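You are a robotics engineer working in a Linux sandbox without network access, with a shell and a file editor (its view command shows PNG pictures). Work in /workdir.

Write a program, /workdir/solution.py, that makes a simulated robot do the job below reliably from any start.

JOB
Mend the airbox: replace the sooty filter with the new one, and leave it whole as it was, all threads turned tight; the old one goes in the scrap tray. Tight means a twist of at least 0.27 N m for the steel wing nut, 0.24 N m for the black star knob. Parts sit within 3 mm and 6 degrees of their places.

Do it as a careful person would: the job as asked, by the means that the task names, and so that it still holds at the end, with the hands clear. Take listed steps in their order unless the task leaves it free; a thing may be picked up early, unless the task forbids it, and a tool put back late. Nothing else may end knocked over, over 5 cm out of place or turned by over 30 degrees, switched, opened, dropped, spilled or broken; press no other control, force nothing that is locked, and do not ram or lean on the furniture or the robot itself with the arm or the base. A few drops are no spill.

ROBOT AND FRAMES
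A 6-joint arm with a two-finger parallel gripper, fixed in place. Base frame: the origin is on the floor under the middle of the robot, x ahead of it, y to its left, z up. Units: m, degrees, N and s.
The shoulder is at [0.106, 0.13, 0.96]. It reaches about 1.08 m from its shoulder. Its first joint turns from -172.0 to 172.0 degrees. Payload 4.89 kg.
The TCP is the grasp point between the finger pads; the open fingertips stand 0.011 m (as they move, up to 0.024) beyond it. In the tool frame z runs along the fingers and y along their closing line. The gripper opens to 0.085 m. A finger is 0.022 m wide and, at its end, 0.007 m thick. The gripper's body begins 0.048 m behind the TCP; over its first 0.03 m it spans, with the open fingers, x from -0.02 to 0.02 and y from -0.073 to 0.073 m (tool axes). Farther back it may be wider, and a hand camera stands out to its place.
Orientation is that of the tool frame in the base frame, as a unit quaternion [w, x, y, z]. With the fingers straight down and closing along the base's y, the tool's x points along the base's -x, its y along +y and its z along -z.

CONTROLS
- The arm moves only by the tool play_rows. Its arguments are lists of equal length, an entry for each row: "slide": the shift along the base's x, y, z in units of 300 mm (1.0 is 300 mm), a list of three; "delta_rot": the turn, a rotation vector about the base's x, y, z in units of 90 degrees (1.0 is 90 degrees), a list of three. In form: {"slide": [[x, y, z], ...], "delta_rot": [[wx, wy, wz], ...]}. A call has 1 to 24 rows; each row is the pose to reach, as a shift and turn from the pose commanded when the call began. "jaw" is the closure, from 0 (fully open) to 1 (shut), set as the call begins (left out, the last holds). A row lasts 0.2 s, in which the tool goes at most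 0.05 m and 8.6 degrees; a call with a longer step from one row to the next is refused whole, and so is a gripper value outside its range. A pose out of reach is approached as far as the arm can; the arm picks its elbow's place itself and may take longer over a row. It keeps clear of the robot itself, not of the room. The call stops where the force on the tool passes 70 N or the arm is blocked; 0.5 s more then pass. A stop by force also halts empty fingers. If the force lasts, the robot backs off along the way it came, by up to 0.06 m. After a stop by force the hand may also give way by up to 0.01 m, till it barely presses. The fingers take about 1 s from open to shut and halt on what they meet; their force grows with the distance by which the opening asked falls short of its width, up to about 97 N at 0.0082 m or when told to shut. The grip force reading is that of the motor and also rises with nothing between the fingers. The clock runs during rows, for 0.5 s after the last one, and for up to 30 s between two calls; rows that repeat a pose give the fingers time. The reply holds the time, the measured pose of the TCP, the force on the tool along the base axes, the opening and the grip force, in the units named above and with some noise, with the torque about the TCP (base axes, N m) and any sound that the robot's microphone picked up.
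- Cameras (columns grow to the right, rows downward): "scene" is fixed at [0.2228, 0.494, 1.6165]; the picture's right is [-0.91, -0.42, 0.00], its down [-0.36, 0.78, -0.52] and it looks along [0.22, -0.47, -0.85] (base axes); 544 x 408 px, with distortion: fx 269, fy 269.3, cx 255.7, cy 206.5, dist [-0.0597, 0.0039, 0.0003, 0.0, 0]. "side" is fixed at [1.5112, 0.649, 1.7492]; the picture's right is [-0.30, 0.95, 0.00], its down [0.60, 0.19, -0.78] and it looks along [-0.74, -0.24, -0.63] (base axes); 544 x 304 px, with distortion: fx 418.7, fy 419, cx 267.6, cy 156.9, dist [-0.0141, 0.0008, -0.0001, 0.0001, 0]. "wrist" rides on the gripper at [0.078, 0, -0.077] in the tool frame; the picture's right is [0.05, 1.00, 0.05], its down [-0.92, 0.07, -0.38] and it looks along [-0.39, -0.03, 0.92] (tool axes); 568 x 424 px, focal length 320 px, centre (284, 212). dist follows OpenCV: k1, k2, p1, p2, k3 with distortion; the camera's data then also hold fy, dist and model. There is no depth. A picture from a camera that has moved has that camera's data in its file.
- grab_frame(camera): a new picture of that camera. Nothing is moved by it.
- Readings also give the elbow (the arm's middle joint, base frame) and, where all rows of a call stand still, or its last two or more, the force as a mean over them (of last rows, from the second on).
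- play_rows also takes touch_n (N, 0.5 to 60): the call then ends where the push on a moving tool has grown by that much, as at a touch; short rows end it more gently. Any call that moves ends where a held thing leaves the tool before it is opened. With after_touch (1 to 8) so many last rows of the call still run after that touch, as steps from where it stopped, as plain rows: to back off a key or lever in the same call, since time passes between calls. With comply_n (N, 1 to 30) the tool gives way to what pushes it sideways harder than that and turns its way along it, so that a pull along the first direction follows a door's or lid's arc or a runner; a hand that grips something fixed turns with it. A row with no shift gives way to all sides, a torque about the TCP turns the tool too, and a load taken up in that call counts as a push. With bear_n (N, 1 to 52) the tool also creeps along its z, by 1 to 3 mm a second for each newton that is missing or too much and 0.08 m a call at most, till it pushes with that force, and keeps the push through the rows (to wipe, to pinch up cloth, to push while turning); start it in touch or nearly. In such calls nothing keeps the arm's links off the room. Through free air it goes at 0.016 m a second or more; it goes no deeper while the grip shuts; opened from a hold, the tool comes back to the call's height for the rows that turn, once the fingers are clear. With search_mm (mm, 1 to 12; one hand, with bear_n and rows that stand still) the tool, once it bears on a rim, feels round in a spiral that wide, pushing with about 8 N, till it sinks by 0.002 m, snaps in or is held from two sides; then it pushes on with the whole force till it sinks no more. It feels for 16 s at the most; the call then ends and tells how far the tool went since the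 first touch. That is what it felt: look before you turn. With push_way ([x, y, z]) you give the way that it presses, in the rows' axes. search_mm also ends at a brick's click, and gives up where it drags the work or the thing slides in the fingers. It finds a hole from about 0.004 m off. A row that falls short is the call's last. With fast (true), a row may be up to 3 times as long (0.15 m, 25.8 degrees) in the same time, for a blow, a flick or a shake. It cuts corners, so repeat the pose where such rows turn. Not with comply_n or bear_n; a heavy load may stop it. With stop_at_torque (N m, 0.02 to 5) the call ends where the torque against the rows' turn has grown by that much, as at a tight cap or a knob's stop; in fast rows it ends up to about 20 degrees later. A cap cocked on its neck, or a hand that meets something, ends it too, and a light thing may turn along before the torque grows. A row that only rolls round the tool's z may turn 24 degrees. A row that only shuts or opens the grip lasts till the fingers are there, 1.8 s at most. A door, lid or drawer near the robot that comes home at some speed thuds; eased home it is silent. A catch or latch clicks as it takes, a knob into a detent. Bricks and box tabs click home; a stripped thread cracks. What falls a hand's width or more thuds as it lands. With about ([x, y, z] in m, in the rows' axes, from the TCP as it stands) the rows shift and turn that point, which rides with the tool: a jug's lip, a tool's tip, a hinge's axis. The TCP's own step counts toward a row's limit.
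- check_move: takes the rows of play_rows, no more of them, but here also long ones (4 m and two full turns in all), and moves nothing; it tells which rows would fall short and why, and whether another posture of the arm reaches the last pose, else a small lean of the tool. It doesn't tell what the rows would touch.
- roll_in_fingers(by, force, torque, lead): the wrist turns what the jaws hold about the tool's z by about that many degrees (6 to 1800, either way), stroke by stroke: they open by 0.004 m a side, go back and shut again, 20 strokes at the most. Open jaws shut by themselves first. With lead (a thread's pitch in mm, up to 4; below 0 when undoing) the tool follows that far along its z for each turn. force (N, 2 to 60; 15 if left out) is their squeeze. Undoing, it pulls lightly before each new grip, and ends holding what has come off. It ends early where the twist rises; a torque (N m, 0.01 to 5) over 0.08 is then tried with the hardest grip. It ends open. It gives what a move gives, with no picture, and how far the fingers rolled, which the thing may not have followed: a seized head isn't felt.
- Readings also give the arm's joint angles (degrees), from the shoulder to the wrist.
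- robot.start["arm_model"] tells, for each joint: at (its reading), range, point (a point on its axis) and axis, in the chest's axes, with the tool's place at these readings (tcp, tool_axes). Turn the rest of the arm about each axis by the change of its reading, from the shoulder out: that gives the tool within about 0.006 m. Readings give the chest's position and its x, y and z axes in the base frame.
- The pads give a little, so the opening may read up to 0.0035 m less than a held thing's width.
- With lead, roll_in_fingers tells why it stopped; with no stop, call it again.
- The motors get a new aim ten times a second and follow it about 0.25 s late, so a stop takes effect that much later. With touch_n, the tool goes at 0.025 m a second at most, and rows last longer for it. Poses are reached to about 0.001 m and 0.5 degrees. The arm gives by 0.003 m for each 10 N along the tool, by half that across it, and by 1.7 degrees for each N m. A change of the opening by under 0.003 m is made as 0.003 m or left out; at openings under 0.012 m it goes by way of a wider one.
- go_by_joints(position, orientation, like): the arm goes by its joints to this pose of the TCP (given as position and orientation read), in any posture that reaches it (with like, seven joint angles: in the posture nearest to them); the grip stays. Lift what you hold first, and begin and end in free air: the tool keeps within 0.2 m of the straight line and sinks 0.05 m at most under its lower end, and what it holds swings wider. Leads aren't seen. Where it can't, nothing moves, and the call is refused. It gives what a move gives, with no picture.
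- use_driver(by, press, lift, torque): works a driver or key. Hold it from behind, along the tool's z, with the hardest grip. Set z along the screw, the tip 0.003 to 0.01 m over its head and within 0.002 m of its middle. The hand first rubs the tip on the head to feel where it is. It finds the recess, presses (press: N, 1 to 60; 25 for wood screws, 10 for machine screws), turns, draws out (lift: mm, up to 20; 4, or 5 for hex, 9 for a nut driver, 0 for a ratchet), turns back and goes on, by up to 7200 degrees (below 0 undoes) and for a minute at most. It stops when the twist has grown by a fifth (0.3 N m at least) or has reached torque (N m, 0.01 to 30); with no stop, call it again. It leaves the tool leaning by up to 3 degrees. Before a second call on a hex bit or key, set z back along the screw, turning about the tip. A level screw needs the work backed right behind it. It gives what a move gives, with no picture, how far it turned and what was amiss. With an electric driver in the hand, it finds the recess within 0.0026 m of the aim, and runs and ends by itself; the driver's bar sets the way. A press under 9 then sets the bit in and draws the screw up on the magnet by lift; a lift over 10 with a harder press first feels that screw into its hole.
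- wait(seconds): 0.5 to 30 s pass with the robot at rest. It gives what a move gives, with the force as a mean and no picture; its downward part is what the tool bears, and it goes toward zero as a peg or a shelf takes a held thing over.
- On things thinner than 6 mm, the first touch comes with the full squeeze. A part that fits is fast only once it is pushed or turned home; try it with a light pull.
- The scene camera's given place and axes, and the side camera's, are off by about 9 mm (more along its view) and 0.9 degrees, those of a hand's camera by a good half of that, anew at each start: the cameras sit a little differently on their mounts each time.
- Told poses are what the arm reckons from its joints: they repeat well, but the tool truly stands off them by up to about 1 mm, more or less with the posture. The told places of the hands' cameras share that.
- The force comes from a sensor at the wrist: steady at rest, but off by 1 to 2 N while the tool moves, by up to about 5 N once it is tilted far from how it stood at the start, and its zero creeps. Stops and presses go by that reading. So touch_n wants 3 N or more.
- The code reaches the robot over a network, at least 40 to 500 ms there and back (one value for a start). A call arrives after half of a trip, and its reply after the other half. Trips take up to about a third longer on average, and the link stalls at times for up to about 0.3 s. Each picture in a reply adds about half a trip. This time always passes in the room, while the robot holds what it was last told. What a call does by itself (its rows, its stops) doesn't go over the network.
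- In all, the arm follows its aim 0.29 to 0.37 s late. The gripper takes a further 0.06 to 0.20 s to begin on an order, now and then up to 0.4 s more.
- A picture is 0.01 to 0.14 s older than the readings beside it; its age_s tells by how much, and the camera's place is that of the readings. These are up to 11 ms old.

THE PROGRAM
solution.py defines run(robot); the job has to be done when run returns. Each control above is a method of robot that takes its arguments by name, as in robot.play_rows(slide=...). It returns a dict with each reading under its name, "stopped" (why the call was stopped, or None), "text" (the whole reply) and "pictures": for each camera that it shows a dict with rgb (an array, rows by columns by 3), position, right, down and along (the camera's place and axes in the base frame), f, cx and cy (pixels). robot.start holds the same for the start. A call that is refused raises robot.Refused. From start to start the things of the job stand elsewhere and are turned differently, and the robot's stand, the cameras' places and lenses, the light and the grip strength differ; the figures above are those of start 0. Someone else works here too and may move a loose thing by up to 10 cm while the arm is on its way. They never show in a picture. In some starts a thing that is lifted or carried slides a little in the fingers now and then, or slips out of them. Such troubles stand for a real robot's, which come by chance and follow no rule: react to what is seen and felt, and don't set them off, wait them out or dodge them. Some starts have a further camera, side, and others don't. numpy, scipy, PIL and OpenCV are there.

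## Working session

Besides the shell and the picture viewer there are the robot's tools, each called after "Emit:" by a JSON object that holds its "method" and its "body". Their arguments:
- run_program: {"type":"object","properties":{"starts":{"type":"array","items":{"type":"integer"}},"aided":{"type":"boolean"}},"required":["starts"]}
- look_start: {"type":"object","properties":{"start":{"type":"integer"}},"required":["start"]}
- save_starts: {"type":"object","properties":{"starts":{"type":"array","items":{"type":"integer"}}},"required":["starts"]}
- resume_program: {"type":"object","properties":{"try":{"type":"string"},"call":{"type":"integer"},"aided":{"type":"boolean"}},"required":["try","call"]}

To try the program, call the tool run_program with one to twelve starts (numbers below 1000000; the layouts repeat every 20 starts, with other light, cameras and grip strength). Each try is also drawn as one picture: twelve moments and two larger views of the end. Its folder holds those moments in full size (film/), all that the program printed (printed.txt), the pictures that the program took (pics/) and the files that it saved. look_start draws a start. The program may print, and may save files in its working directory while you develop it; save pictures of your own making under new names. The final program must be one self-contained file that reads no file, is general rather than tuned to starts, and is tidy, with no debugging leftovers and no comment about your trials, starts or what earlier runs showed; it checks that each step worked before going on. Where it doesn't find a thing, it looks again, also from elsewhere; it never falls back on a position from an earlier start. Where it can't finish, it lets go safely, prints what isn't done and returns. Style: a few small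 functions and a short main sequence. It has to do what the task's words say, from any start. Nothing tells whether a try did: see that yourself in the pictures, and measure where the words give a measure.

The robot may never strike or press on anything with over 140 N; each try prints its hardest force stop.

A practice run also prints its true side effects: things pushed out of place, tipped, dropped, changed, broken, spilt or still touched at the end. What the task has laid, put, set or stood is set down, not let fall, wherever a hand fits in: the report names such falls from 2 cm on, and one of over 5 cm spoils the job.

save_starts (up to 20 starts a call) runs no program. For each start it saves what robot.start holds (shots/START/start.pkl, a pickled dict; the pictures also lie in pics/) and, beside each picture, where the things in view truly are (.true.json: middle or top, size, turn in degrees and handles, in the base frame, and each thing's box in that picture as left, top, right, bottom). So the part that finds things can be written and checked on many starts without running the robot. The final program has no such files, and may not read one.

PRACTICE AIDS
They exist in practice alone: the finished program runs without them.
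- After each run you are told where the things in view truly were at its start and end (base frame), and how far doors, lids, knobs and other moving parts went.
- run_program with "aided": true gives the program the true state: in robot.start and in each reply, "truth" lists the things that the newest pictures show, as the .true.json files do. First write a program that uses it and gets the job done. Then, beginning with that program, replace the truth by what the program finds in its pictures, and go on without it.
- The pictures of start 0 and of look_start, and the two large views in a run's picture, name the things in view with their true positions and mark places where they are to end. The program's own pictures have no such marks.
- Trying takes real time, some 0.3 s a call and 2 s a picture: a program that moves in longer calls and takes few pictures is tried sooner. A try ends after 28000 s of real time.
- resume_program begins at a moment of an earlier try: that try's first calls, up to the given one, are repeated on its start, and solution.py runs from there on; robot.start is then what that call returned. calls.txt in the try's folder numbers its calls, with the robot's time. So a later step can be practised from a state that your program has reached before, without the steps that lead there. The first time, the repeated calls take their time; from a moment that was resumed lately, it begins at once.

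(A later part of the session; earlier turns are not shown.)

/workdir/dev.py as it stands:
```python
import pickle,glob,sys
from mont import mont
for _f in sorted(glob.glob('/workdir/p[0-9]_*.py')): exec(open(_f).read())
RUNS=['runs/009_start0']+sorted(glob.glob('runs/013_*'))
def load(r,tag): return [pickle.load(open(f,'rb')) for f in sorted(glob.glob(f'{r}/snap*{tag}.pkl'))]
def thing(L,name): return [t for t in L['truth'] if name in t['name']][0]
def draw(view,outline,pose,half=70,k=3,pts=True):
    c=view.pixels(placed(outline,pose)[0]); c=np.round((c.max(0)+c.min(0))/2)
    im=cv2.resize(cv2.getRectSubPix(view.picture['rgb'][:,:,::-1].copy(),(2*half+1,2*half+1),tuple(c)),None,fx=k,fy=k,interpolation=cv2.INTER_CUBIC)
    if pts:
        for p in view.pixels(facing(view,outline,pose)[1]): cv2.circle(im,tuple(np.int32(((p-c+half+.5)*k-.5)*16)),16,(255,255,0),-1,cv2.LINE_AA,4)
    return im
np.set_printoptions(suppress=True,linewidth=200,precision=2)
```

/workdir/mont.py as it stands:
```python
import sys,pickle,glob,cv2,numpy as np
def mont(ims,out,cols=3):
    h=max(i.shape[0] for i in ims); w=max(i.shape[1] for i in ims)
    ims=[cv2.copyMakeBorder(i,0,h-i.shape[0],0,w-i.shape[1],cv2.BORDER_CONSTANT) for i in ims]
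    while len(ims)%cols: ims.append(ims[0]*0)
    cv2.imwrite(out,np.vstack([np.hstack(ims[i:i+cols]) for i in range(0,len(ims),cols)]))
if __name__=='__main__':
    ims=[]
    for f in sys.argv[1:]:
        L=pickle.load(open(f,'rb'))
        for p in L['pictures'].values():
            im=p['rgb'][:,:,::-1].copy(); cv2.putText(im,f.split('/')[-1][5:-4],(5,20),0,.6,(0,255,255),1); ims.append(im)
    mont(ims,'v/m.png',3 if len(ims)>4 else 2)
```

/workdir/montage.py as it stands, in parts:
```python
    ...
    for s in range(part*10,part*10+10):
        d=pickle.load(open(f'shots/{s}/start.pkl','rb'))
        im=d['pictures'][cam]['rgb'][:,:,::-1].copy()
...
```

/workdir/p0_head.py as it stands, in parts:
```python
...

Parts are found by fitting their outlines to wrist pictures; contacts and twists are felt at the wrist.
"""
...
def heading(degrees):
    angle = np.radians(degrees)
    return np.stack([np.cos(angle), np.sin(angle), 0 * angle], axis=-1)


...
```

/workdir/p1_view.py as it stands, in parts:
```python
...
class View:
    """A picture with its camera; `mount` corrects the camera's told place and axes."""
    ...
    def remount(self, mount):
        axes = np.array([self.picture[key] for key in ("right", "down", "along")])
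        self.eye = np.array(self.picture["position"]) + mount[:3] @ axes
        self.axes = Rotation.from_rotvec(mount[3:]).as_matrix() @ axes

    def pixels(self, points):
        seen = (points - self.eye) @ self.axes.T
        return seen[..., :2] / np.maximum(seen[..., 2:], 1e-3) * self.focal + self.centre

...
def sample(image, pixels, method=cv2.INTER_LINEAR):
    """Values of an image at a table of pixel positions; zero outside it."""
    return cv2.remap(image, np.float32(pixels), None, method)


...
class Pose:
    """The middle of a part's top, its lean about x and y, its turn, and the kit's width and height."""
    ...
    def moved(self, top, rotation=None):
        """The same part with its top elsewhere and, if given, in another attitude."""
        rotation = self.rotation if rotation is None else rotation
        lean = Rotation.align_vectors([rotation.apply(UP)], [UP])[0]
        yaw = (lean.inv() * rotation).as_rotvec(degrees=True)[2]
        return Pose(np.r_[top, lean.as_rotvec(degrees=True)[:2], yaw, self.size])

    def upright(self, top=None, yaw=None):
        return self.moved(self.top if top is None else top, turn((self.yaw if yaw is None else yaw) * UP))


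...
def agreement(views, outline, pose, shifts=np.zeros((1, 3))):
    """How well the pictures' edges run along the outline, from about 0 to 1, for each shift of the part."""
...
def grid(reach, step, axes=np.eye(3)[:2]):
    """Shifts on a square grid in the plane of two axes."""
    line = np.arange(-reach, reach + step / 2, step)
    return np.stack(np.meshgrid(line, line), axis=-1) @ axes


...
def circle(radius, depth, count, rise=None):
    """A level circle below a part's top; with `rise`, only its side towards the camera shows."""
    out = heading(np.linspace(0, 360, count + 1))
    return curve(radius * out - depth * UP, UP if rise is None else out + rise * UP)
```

View /workdir/v/a.png

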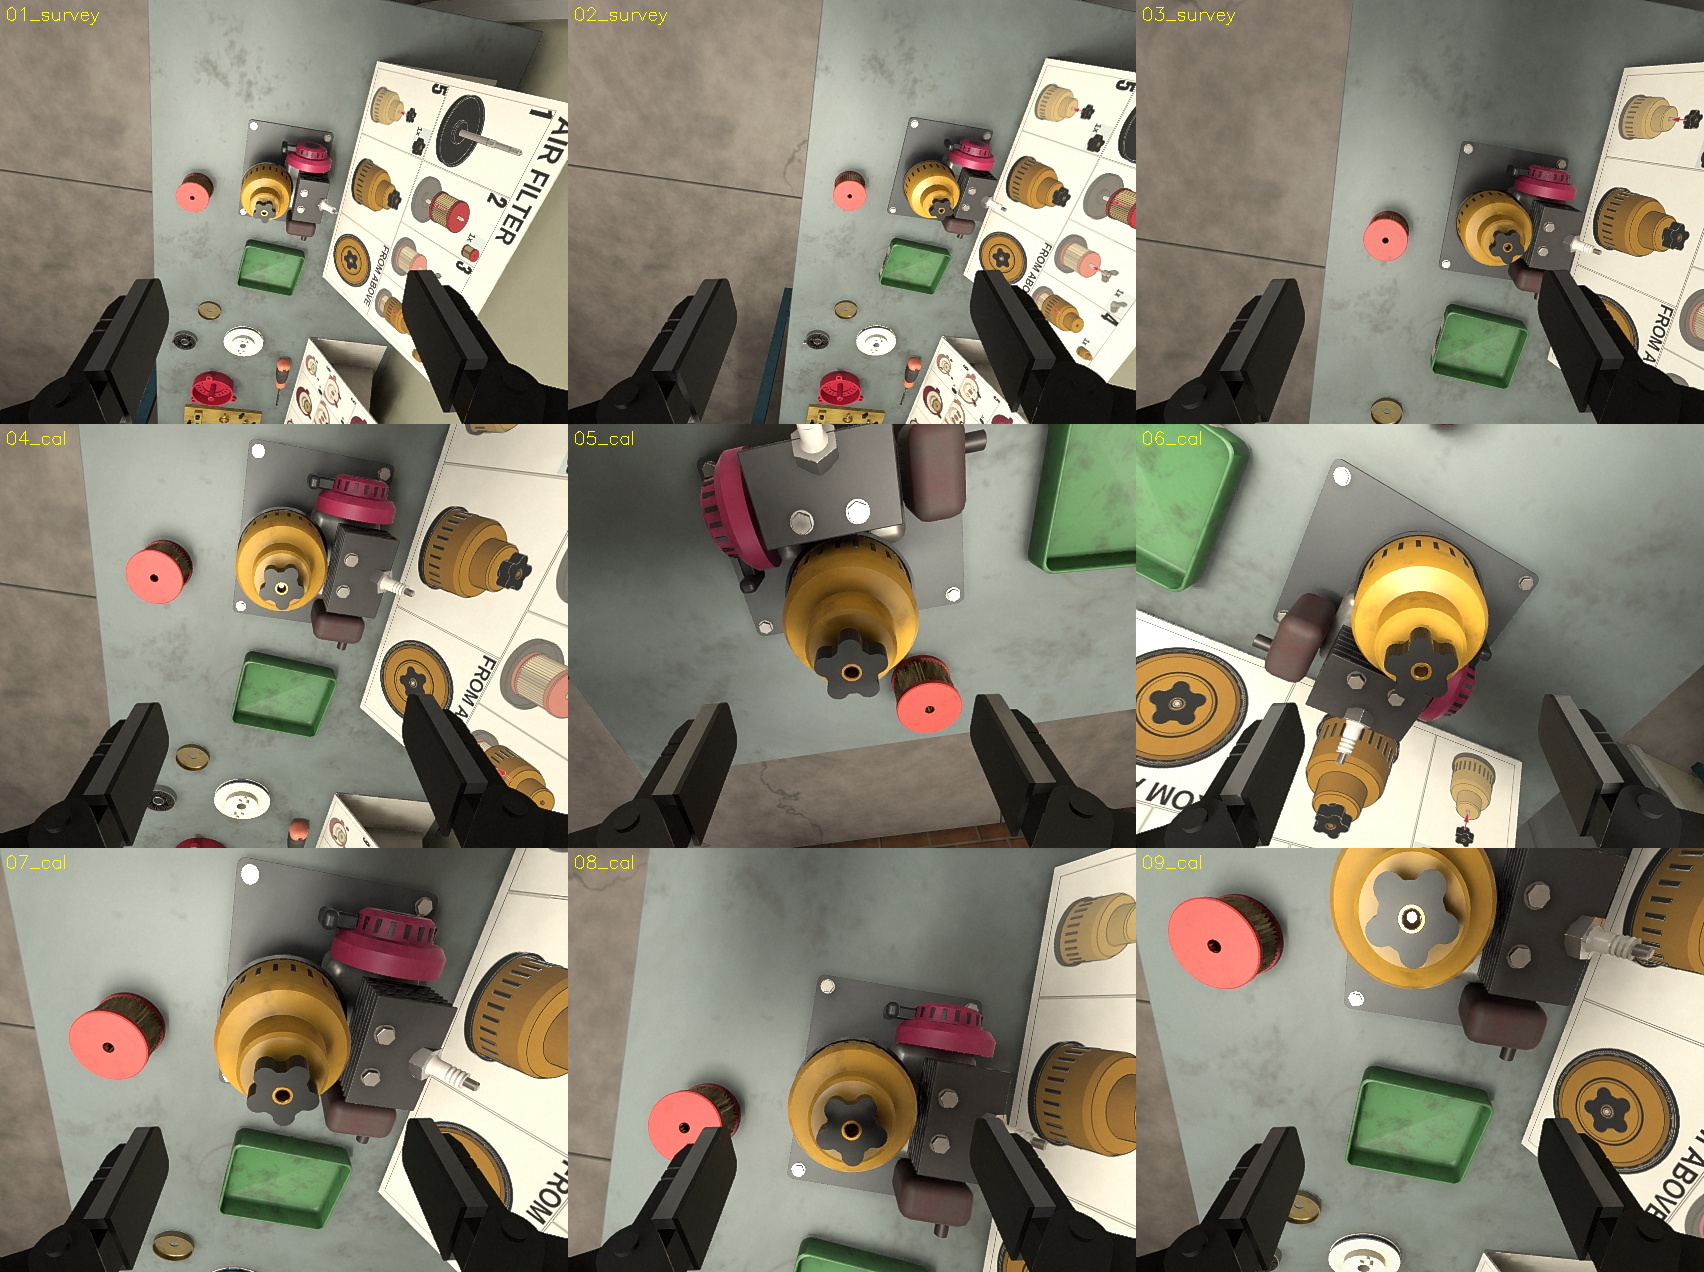

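View /workdir/v/b.png

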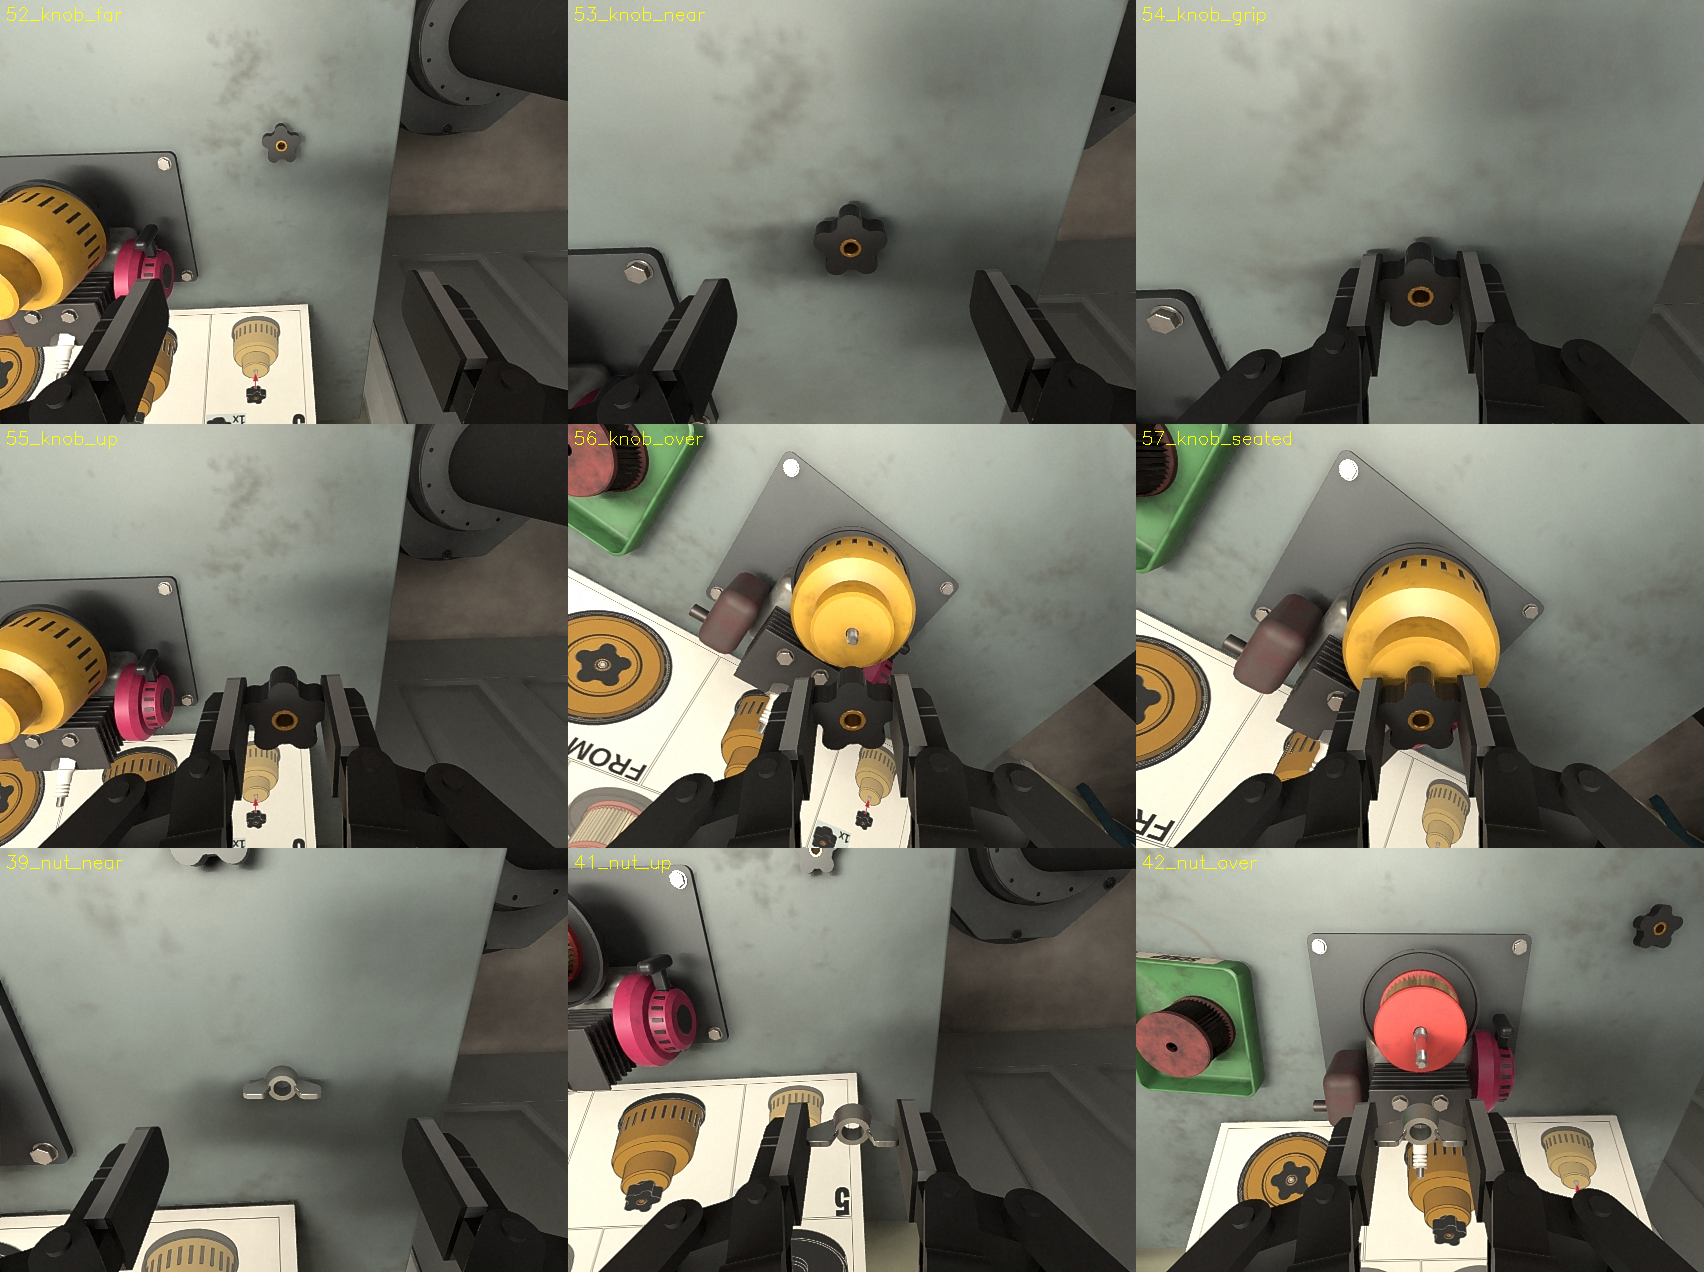

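```bash
cd /workdir && cat > t2.py <<'E'
from dev import *
ims=[]
for s in range(20):
    S=pickle.load(open(f'shots/{s}/start.pkl','rb')); im=S['pictures']['scene']['rgb'][:,:,::-1].copy(); cv2.putText(im,str(s),(5,20),0,.7,(0,255,255),2); ims.append(cv2.resize(im,(480,int(480*im.shape[0]/im.shape[1])),interpolation=cv2.INTER_AREA))
    p=S['pictures']['scene']; print(s,im.shape,p['f'],p.get('fy'),p.get('dist'),p['position'],S['position'],S['pictures']['wrist']['rgb'].shape,S['pictures']['wrist']['f'],S['pictures']['wrist'].get('dist'))
mont(ims,'v/m.png',4)
E
python3 t2.py
```

```text
0 (408, 544, 3) 269.0 269.3 [-0.06  0.    0.    0.    0.  ] [0.22 0.49 1.62] [0.507, -0.0143, 1.202] (424, 568, 3) 319.7 None
1 (408, 544, 3) 306.4 306.4 [-0.04 -0.    0.    0.    0.  ] [0.41 0.65 1.56] [0.5826, 0.2739, 1.1119] (424, 568, 3) 334.0 None
2 (408, 544, 3) 298.0 297.4 [-0.06  0.02 -0.    0.    0.  ] [0.22 0.5  1.44] [0.5239, 0.2882, 1.0322] (424, 568, 3) 337.3 None
3 (408, 544, 3) 255.9 256.0 [-0.    0.01 -0.    0.    0.  ] [0.22 0.5  1.46] [0.5195, 0.2103, 1.021] (424, 568, 3) 329.0 None
4 (408, 544, 3) 244.0 243.7 [-0.04  0.01 -0.    0.    0.  ] [0.4  0.64 1.71] [0.034, 0.4731, 1.2393] (424, 568, 3) 343.9 None
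5 (408, 544, 3) 255.6 255.9 [-0.04  0.01 -0.   -0.    0.  ] [0.22 0.65 1.5 ] [0.4205, 0.4482, 1.0967] (424, 568, 3) 368.2 None
6 (408, 544, 3) 271.6 270.8 [-0.02  0.01  0.    0.    0.  ] [0.22 0.65 1.22] [0.2752, 0.4918, 0.9657] (424, 568, 3) 363.7 None
7 (408, 544, 3) 309.5 309.1 [-0.07  0.01  0.   -0.    0.  ] [ 0.4  -0.64  1.37] [0.4799, 0.4238, 1.1064] (424, 568, 3) 334.2 None
8 (408, 544, 3) 300.5 301.1 [-0.07 -0.   -0.   -0.    0.  ] [0.41 0.65 1.51] [0.5551, 0.2214, 1.0717] (424, 568, 3) 311.8 None
9 (408, 544, 3) 272.4 272.5 [-0.03 -0.    0.    0.    0.  ] [0.41 0.65 1.54] [0.5149, 0.2298, 1.1039] (424, 568, 3) 343.1 None
10 (408, 544, 3) 287.3 287.0 [-0.    0.01 -0.   -0.    0.  ] [0.22 0.65 1.46] [0.5169, 0.2169, 0.9722] (424, 568, 3) 372.8 None
11 (408, 544, 3) 233.7 233.8 [-0.01 -0.01 -0.    0.    0.  ] [0.39 0.5  1.57] [-0.0988, 0.426, 1.2138] (424, 568, 3) 319.6 None
12 (408, 544, 3) 234.0 234.2 [-0.07  0.02  0.   -0.    0.  ] [0.4  0.64 1.53] [0.5601, 0.0174, 1.0597] (424, 568, 3) 325.8 None
13 (408, 544, 3) 270.5 270.1 [-0.03 -0.    0.    0.    0.  ] [0.23 0.5  1.38] [0.3746, 0.2155, 1.0918] (424, 568, 3) 369.6 None
14 (408, 544, 3) 247.2 247.2 [-0.04  0.01  0.    0.    0.  ] [0.4 0.5 1.6] [0.6103, 0.1249, 1.1015] (424, 568, 3) 302.6 None
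15 (408, 544, 3) 258.7 258.0 [-0.02  0.   -0.    0.    0.  ] [ 0.23 -0.49  1.47] [0.3049, 0.2407, 1.2801] (424, 568, 3) 300.5 None
16 (408, 544, 3) 281.2 281.0 [-0.03 -0.   -0.   -0.    0.  ] [0.4  0.65 1.55] [0.3905, 0.2945, 1.1573] (424, 568, 3) 349.7 None
17 (408, 544, 3) 305.4 305.8 [-0.03  0.01 -0.    0.    0.  ] [0.4  0.5  1.32] [0.5182, 0.3597, 1.0679] (424, 568, 3) 361.5 None
18 (408, 544, 3) 225.1 224.6 [-0.07  0.02 -0.   -0.    0.  ] [0.23 0.65 1.52] [0.4995, 0.1408, 1.156] (424, 568, 3) 350.6 None
19 (408, 544, 3) 231.8 231.9 [-0.08  0.02 -0.    0.    0.  ] [ 0.06 -0.64  1.63] [0.4681, 0.0762, 1.2651] (424, 568, 3) 299.0 None
```

View /workdir/v/m.png

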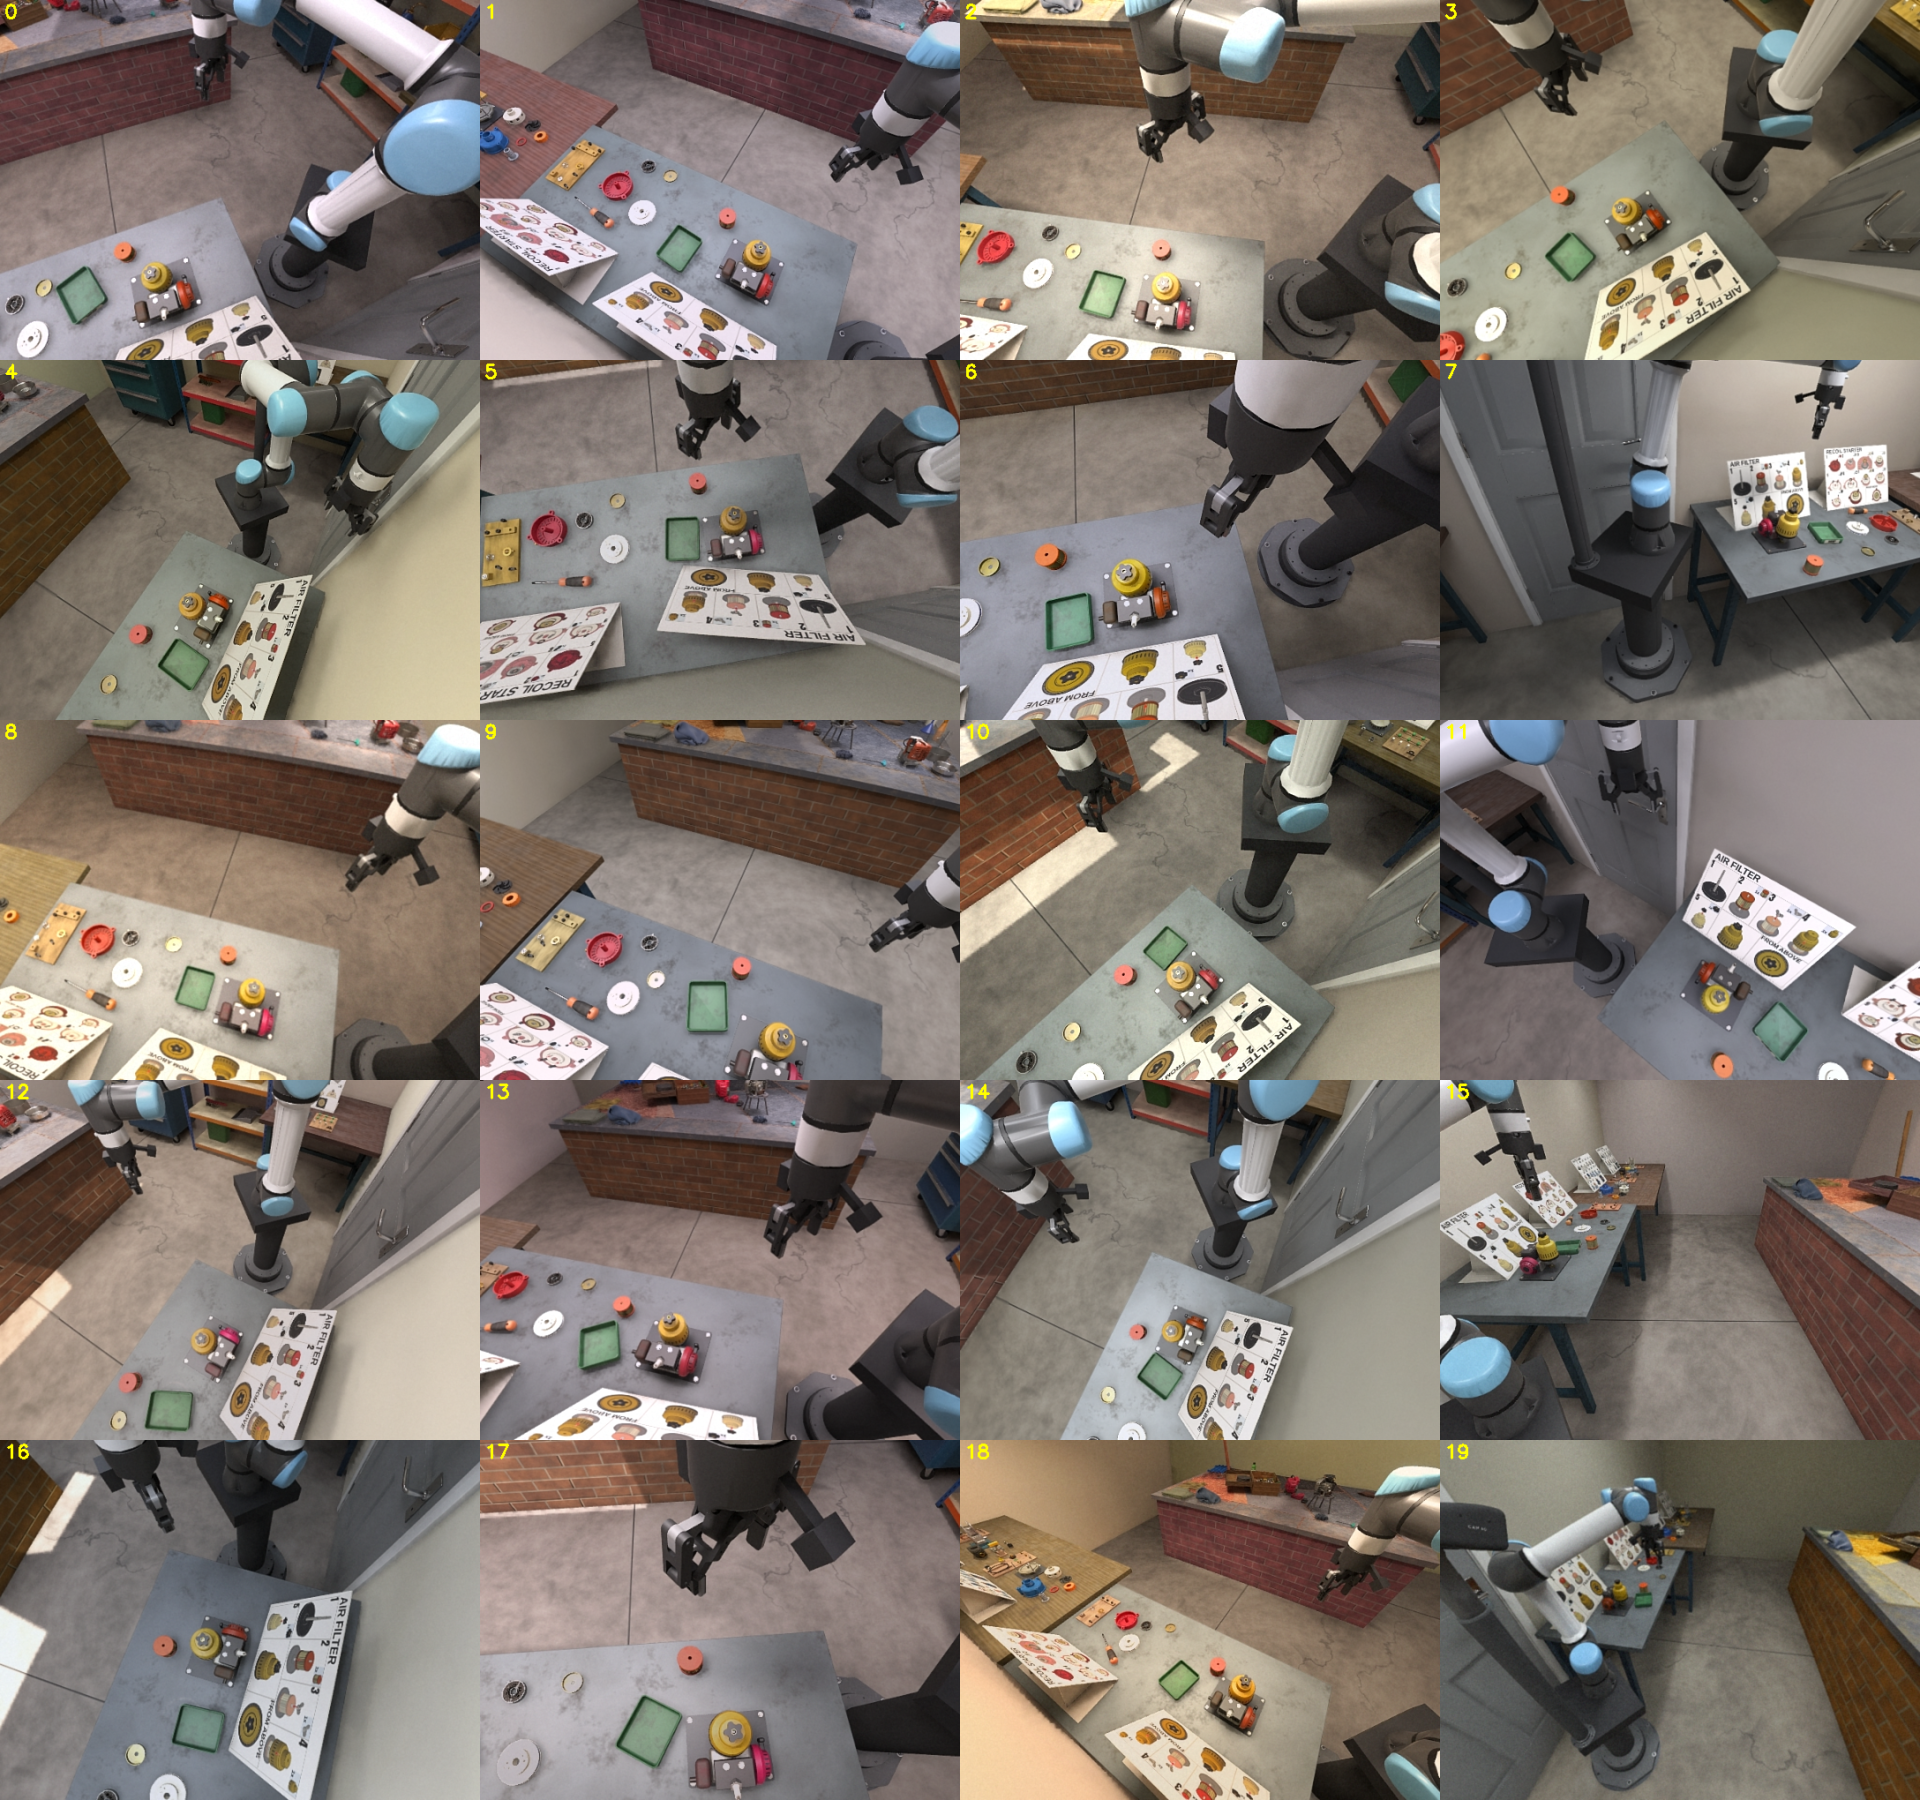

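```bash
cd /workdir && grep -h inhand runs/013_*/printed.txt | awk '{$1="";print}' | grep -v "tilt 0" | cut -c1-150 | head -30; cat slides.py; python3 slides.py runs/013_* | cut -c1-200 | head -40
cat > t3.py <<'E'
from dev import *
M=pickle.load(open('mounts.pkl','rb')); ims=[]
for r in RUNS[1:6]:
    m,p=M[r]; p=Pose(p)
    for tag in ('nut_on','nut_free','nut_near','nut_up','nut_over'):
        for L in load(r,tag):
            v=View(L['pictures']['wrist'],m); t=thing(L,'nut')
            ims.append(draw(v,circle(.088,.084,12),p.upright(np.r_[t['centre'][:2],t['foot_top_z'][1]],t['yaw']),52,3,False))
mont(ims,'v/m.png',6)
E
python3 t3.py
```

```text
 lay black star knob black star knob [-1.5 -0.8 18.9] tilt 1 dyaw -322 0.0292 96.7
 lay black star knob black star knob [-0.8 0.2 15.6] tilt 1 dyaw 37 0.0287 96.7
 lay steel wing nut steel wing nut [-2.3 -0.5 18.5] tilt 1 dyaw -272 0.0343 96.5
 lay steel wing nut steel wing nut [-1.6 0.3 18.6] tilt 1 dyaw -272 0.0343 96.7
import pickle,sys,numpy as np
from scipy.spatial.transform import Rotation as Rot
for d in sys.argv[1:]:
    LOG=pickle.load(open(d+'/log.pkl','rb')); prev={}; pw={}
    for i,(tag,k,L) in enumerate(LOG):
        w,x,y,z=L['orientation']; R=Rot.from_quat([x,y,z,w]); cur={}
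        for t in L['truth']:
            if 'centre' not in t or 'tilt' not in t: continue
            o=R.inv().apply(np.array(t['centre'])-L['position'])*1000; n=t['name']
            held=np.linalg.norm(o[:2])<15 and o[2]<70 and L['finger_force']>5
            if n in prev and 'jaw' not in k and not tag.startswith(('undo','screw')) and (np.abs(o-prev[n][0]).max()>1.6 or abs(t['tilt']-prev[n][1])>1):
                print(d[5:],i,tag,'SLIDE' if held else 'LOST',prev[n][0].round(1),'->',o.round(1),'tilt',prev[n][1],t['tilt'],'open',prev[n][2],L['opening'],L['finger_force'],'z',LOG[i-1][2]['position'][2],L['position'][2],'stop' if L['stopped'] else '')
            if n in pw and n not in prev and not held and np.linalg.norm(np.array(t['centre'])-pw[n][0])>.004: print(d[5:],i,tag,'MOVED',n,pw[n],t['centre'],t['yaw'],t['tilt'],'tcp',LOG[i-1][2]['position'],L['position'])
            pw[n]=(t['centre'],t['yaw'])
            if held: cur[n]=(o,t['tilt'],L['opening'])
        prev=cur
013_start1 126 lay steel wing nut LOST [-0.1 -0.  59. ] -> [ -0.3  -0.2 135.2] tilt 0 0 open 0.0336 0.0336 32.6 z 0.868 0.9442 
013_start1 146 lay sooty filter SLIDE [ 6.   0.6 51.5] -> [ 4.3  0.3 36.8] tilt 0 0 open 0.054 0.054 18.7 z 0.7918 0.777 stop
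013_start13 120 lay steel wing nut LOST [ 1.8 -0.  56.6] -> [ -1.8  -0.2 129.3] tilt 0 0 open 0.0319 0.0319 97.7 z 0.8526 0.9253 
013_start13 140 lay sooty filter SLIDE [-0.1  0.5 48.2] -> [-0.2 -0.  33.7] tilt 0 0 open 0.0516 0.0516 55.5 z 0.7812 0.7667 stop
013_start18 131 lay steel wing nut LOST [ 0.1 -0.3 63.1] -> [  0.2  -0.5 145.8] tilt 0 0 open 0.0399 0.0399 52.0 z 0.8831 0.9658 
013_start18 151 lay sooty filter SLIDE [ 0.3  0.2 63.9] -> [-0.4 -0.2 50.8] tilt 0 0 open 0.0648 0.0648 29.9 z 0.8079 0.7948 stop
013_start19 51 lay black star knob SLIDE [ 0.2 -0.3 14.6] -> [ 0.7 -0.  11. ] tilt 0 0 open 0.0308 0.0308 58.2 z 1.0826 1.083 
013_start19 52 lay black star knob SLIDE [ 0.7 -0.  11. ] -> [-0.3  0.5  9.4] tilt 0 0 open 0.0308 0.0308 58.5 z 1.083 1.0824 
013_start19 151 lay steel wing nut LOST [ 0.1  0.7 66.6] -> [ -0.    0.2 150.7] tilt 0 0 open 0.0363 0.0363 58.8 z 0.9986 1.0827 
013_start19 202 nut on SLIDE [-0.7  0.2 13.9] -> [-0.1  0.9 15.9] tilt 0 0 open 0.0363 0.0368 22.8 z 1.0829 0.9979 stop
013_start2 48 lay black star knob LOST [-0.5 -0.9 69.8] -> [  0.8  -0.6 111.9] tilt 0 0 open 0.0292 0.0292 96.7 z 0.7768 0.8189 
013_start2 53 lay black star knob SLIDE [-0.7 -0.1 17.9] -> [-0.8  0.2 15.6] tilt 1 1 open 0.0292 0.0287 96.7 z 0.8189 0.6576 
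013_start2 146 lay steel wing nut LOST [-0.8  0.  57.5] -> [  0.7  -0.8 125.5] tilt 0 0 open 0.0343 0.0343 96.5 z 0.7505 0.8185 
013_start2 166 lay sooty filter SLIDE [-0.4  0.2 46.7] -> [-1.3 -0.3 31.2] tilt 0 0 open 0.0547 0.0547 32.7 z 0.6767 0.6612 stop
013_start2 310 knob on SLIDE [ 0.3  0.  17.1] -> [-1.6 -0.2 17.3] tilt 0 0 open 0.0287 0.0287 36.3 z 0.8191 0.8183 
013_start2 314 knob on SLIDE [-3.4  0.2 67.8] -> [-2.5  0.7 64.3] tilt 4 4 open 0.0287 0.0287 36.2 z 0.7768 0.7733 stop
013_start6 56 lay black star knob SLIDE [-2.7  0.3 17.2] -> [-2.1  0.3 12.5] tilt 0 0 open 0.0308 0.0304 70.0 z 0.8132 0.8135 
013_start6 141 lay steel wing nut LOST [-1.1  0.  58.3] -> [  0.7  -0.5 129.7] tilt 0 0 open 0.0365 0.0365 65.3 z 0.7413 0.8127 
013_start6 161 lay sooty filter SLIDE [ 5.6  0.3 49. ] -> [ 3.8  0.4 33.8] tilt 0 0 open 0.058 0.058 36.0 z 0.6673 0.652 stop
013_start6 189 pick steel wing nut SLIDE [ 0.1  0.1 15.4] -> [ 0.3 -0.1 17.8] tilt 0 0 open 0.0365 0.0359 42.0 z 0.6284 0.8128 
013_start6 193 nut on SLIDE [-0.1 -0.2 17.1] -> [ 0.1  0.1 17.2] tilt 0 4 open 0.0359 0.0365 41.4 z 0.8121 0.7382 stop
013_start6 284 pick yellow airbox hood MOVED yellow airbox hood ([0.498, 0.513, 0.643], 51.0) [0.439, 0.523, 0.644] 51.0 0 tcp [0.501, 0.5115, 0.8508] [0.5013, 0.5115, 0.7222]
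013_start6 299 knob on SLIDE [-0.4 -0.2 16.2] -> [-0.3  0.1 14.1] tilt 0 0 open 0.0308 0.0304 43.8 z 0.8132 0.8131 
```

View /workdir/v/m.png

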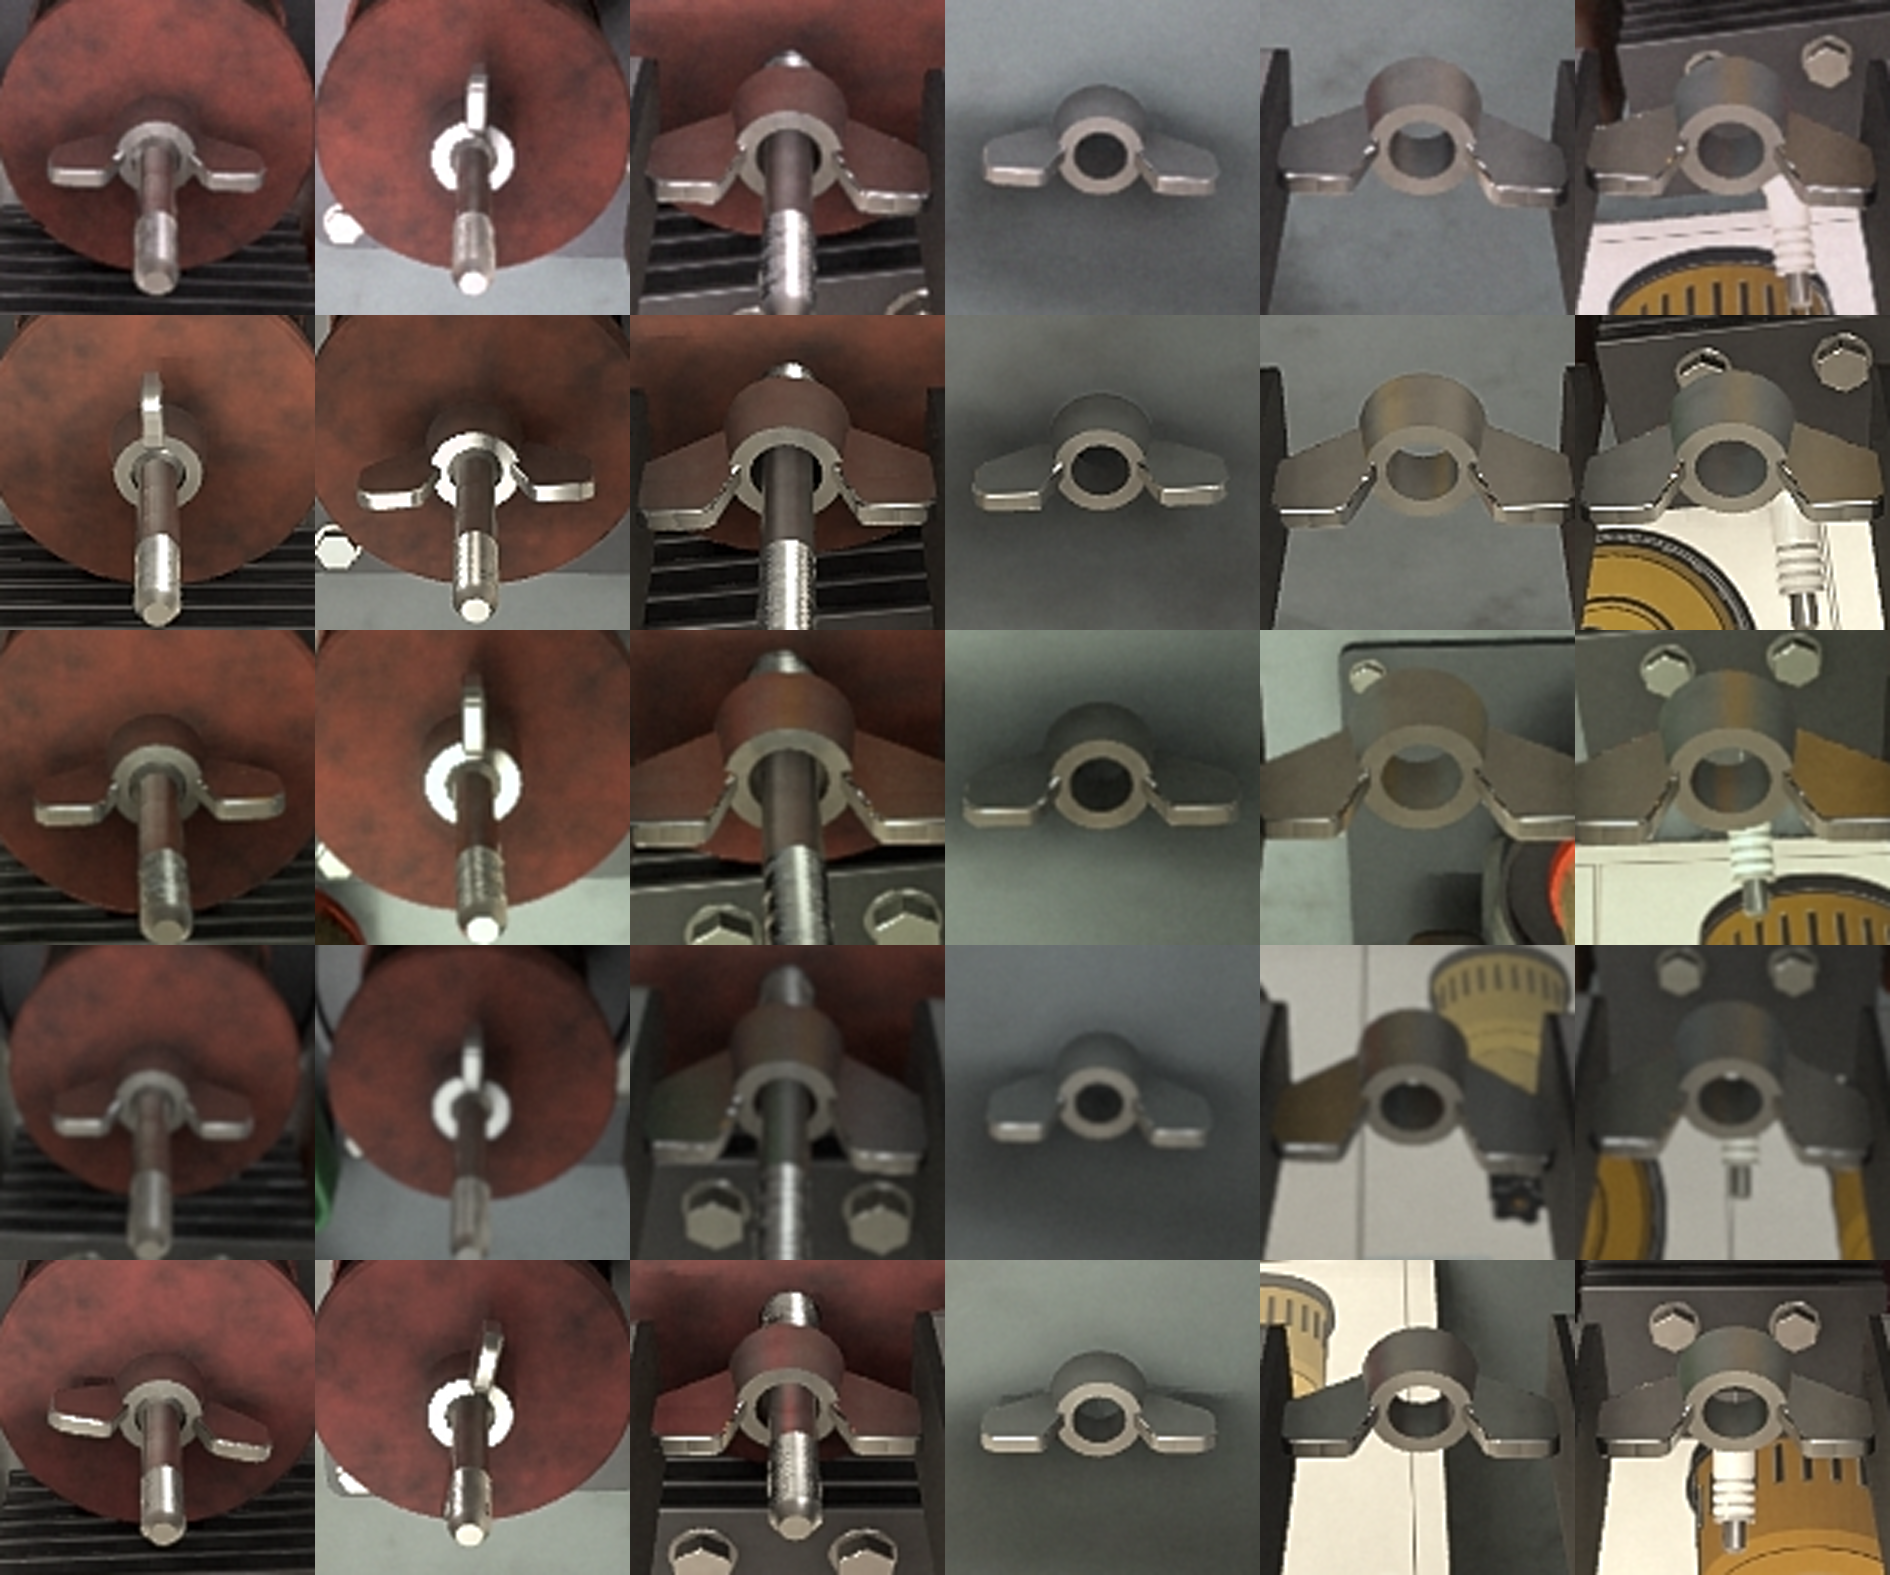

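```bash
cd /workdir && cat > t4.py <<'E'
from dev import *
M=pickle.load(open('mounts.pkl','rb')); ims=[]
RG=np.concatenate([circle(.088,.084,24),circle(.053,.084,16)])
acc=0
for r in RUNS:
    m,p=M[r]; p=Pose(p); dz=p.top[2]-thing(load(r,'04_cal')[0],'knob')['foot_top_z'][1]
    for tag in ('nut_near','nut_up','nut_grip','nut_laid','nut_held2'):
        for L in load(r,tag):
            v=View(L['pictures']['wrist'],m); t=thing(L,'nut')
            q=p.upright(np.r_[t['centre'][:2],t['foot_top_z'][1]+dz],t['yaw'])
            sh=grid(.004,.0004).reshape(-1,3); q=q.moved(q.top+sh[agreement([v],RG,q,sh).argmax()])
            q=fit([v],RG,q,[.002,.002,0,0,0,0,0,0])
            ro=fit([v],RG[:24],q,[.001,.001,0,0,0,0,.02,0]).size[0]/q.size[0]*.088; ri=fit([v],RG[24:],q,[.001,.001,0,0,0,0,.02,0]).size[0]/q.size[0]*.053
            if tag=='nut_near':print(r,tag,round(ro,4),round(ri,4),q.size*1000,t['size'])
            D,H=q.size; u=heading(t['yaw']); n=heading(t['yaw']+90); n*=np.sign(n@(v.eye-q.top))
            xx,zz=np.meshgrid(np.arange(-.3,.3,.001),np.arange(-.1,.3,.001))
            P=q.top+xx[...,None]*D*u-zz[...,None]*H*UP+.017*D*n
            im=sample(v.rgb,v.pixels(P)); g=np.linalg.norm(np.dstack([cv2.Sobel(im,-1,1,0),cv2.Sobel(im,-1,0,1)]),axis=2); acc=acc+g/(g+8)
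acc=acc+acc[:,::-1]; im=cv2.applyColorMap(np.uint8(acc/acc.max()*255),cv2.COLORMAP_JET); im=cv2.resize(im,None,fx=2,fy=2)
for i in range(0,1200,100): cv2.line(im,(i,0),(i,800),(255,255,255)); cv2.line(im,(0,i),(1200,i),(255,255,255))
cv2.imwrite('v/m.png',im)
E
python3 t4.py
```

```text
runs/009_start0 nut_near 0.0837 0.0534 [82. 82.] [0.036, 0.016, 0.016]
runs/013_start1 nut_near 0.0838 0.0518 [76. 81.] [0.034, 0.015, 0.016]
runs/013_start13 nut_near 0.0849 0.0541 [72. 74.] [0.032, 0.014, 0.015]
runs/013_start18 nut_near 0.0849 0.0526 [90. 93.] [0.04, 0.018, 0.018]
runs/013_start19 nut_near 0.085 0.0498 [ 83. 100.] [0.037, 0.016, 0.02]
runs/013_start2 nut_near 0.0851 0.0533 [77. 72.] [0.034, 0.015, 0.014]
runs/013_start6 nut_near 0.0843 0.0539 [82. 77.] [0.036, 0.016, 0.015]
```

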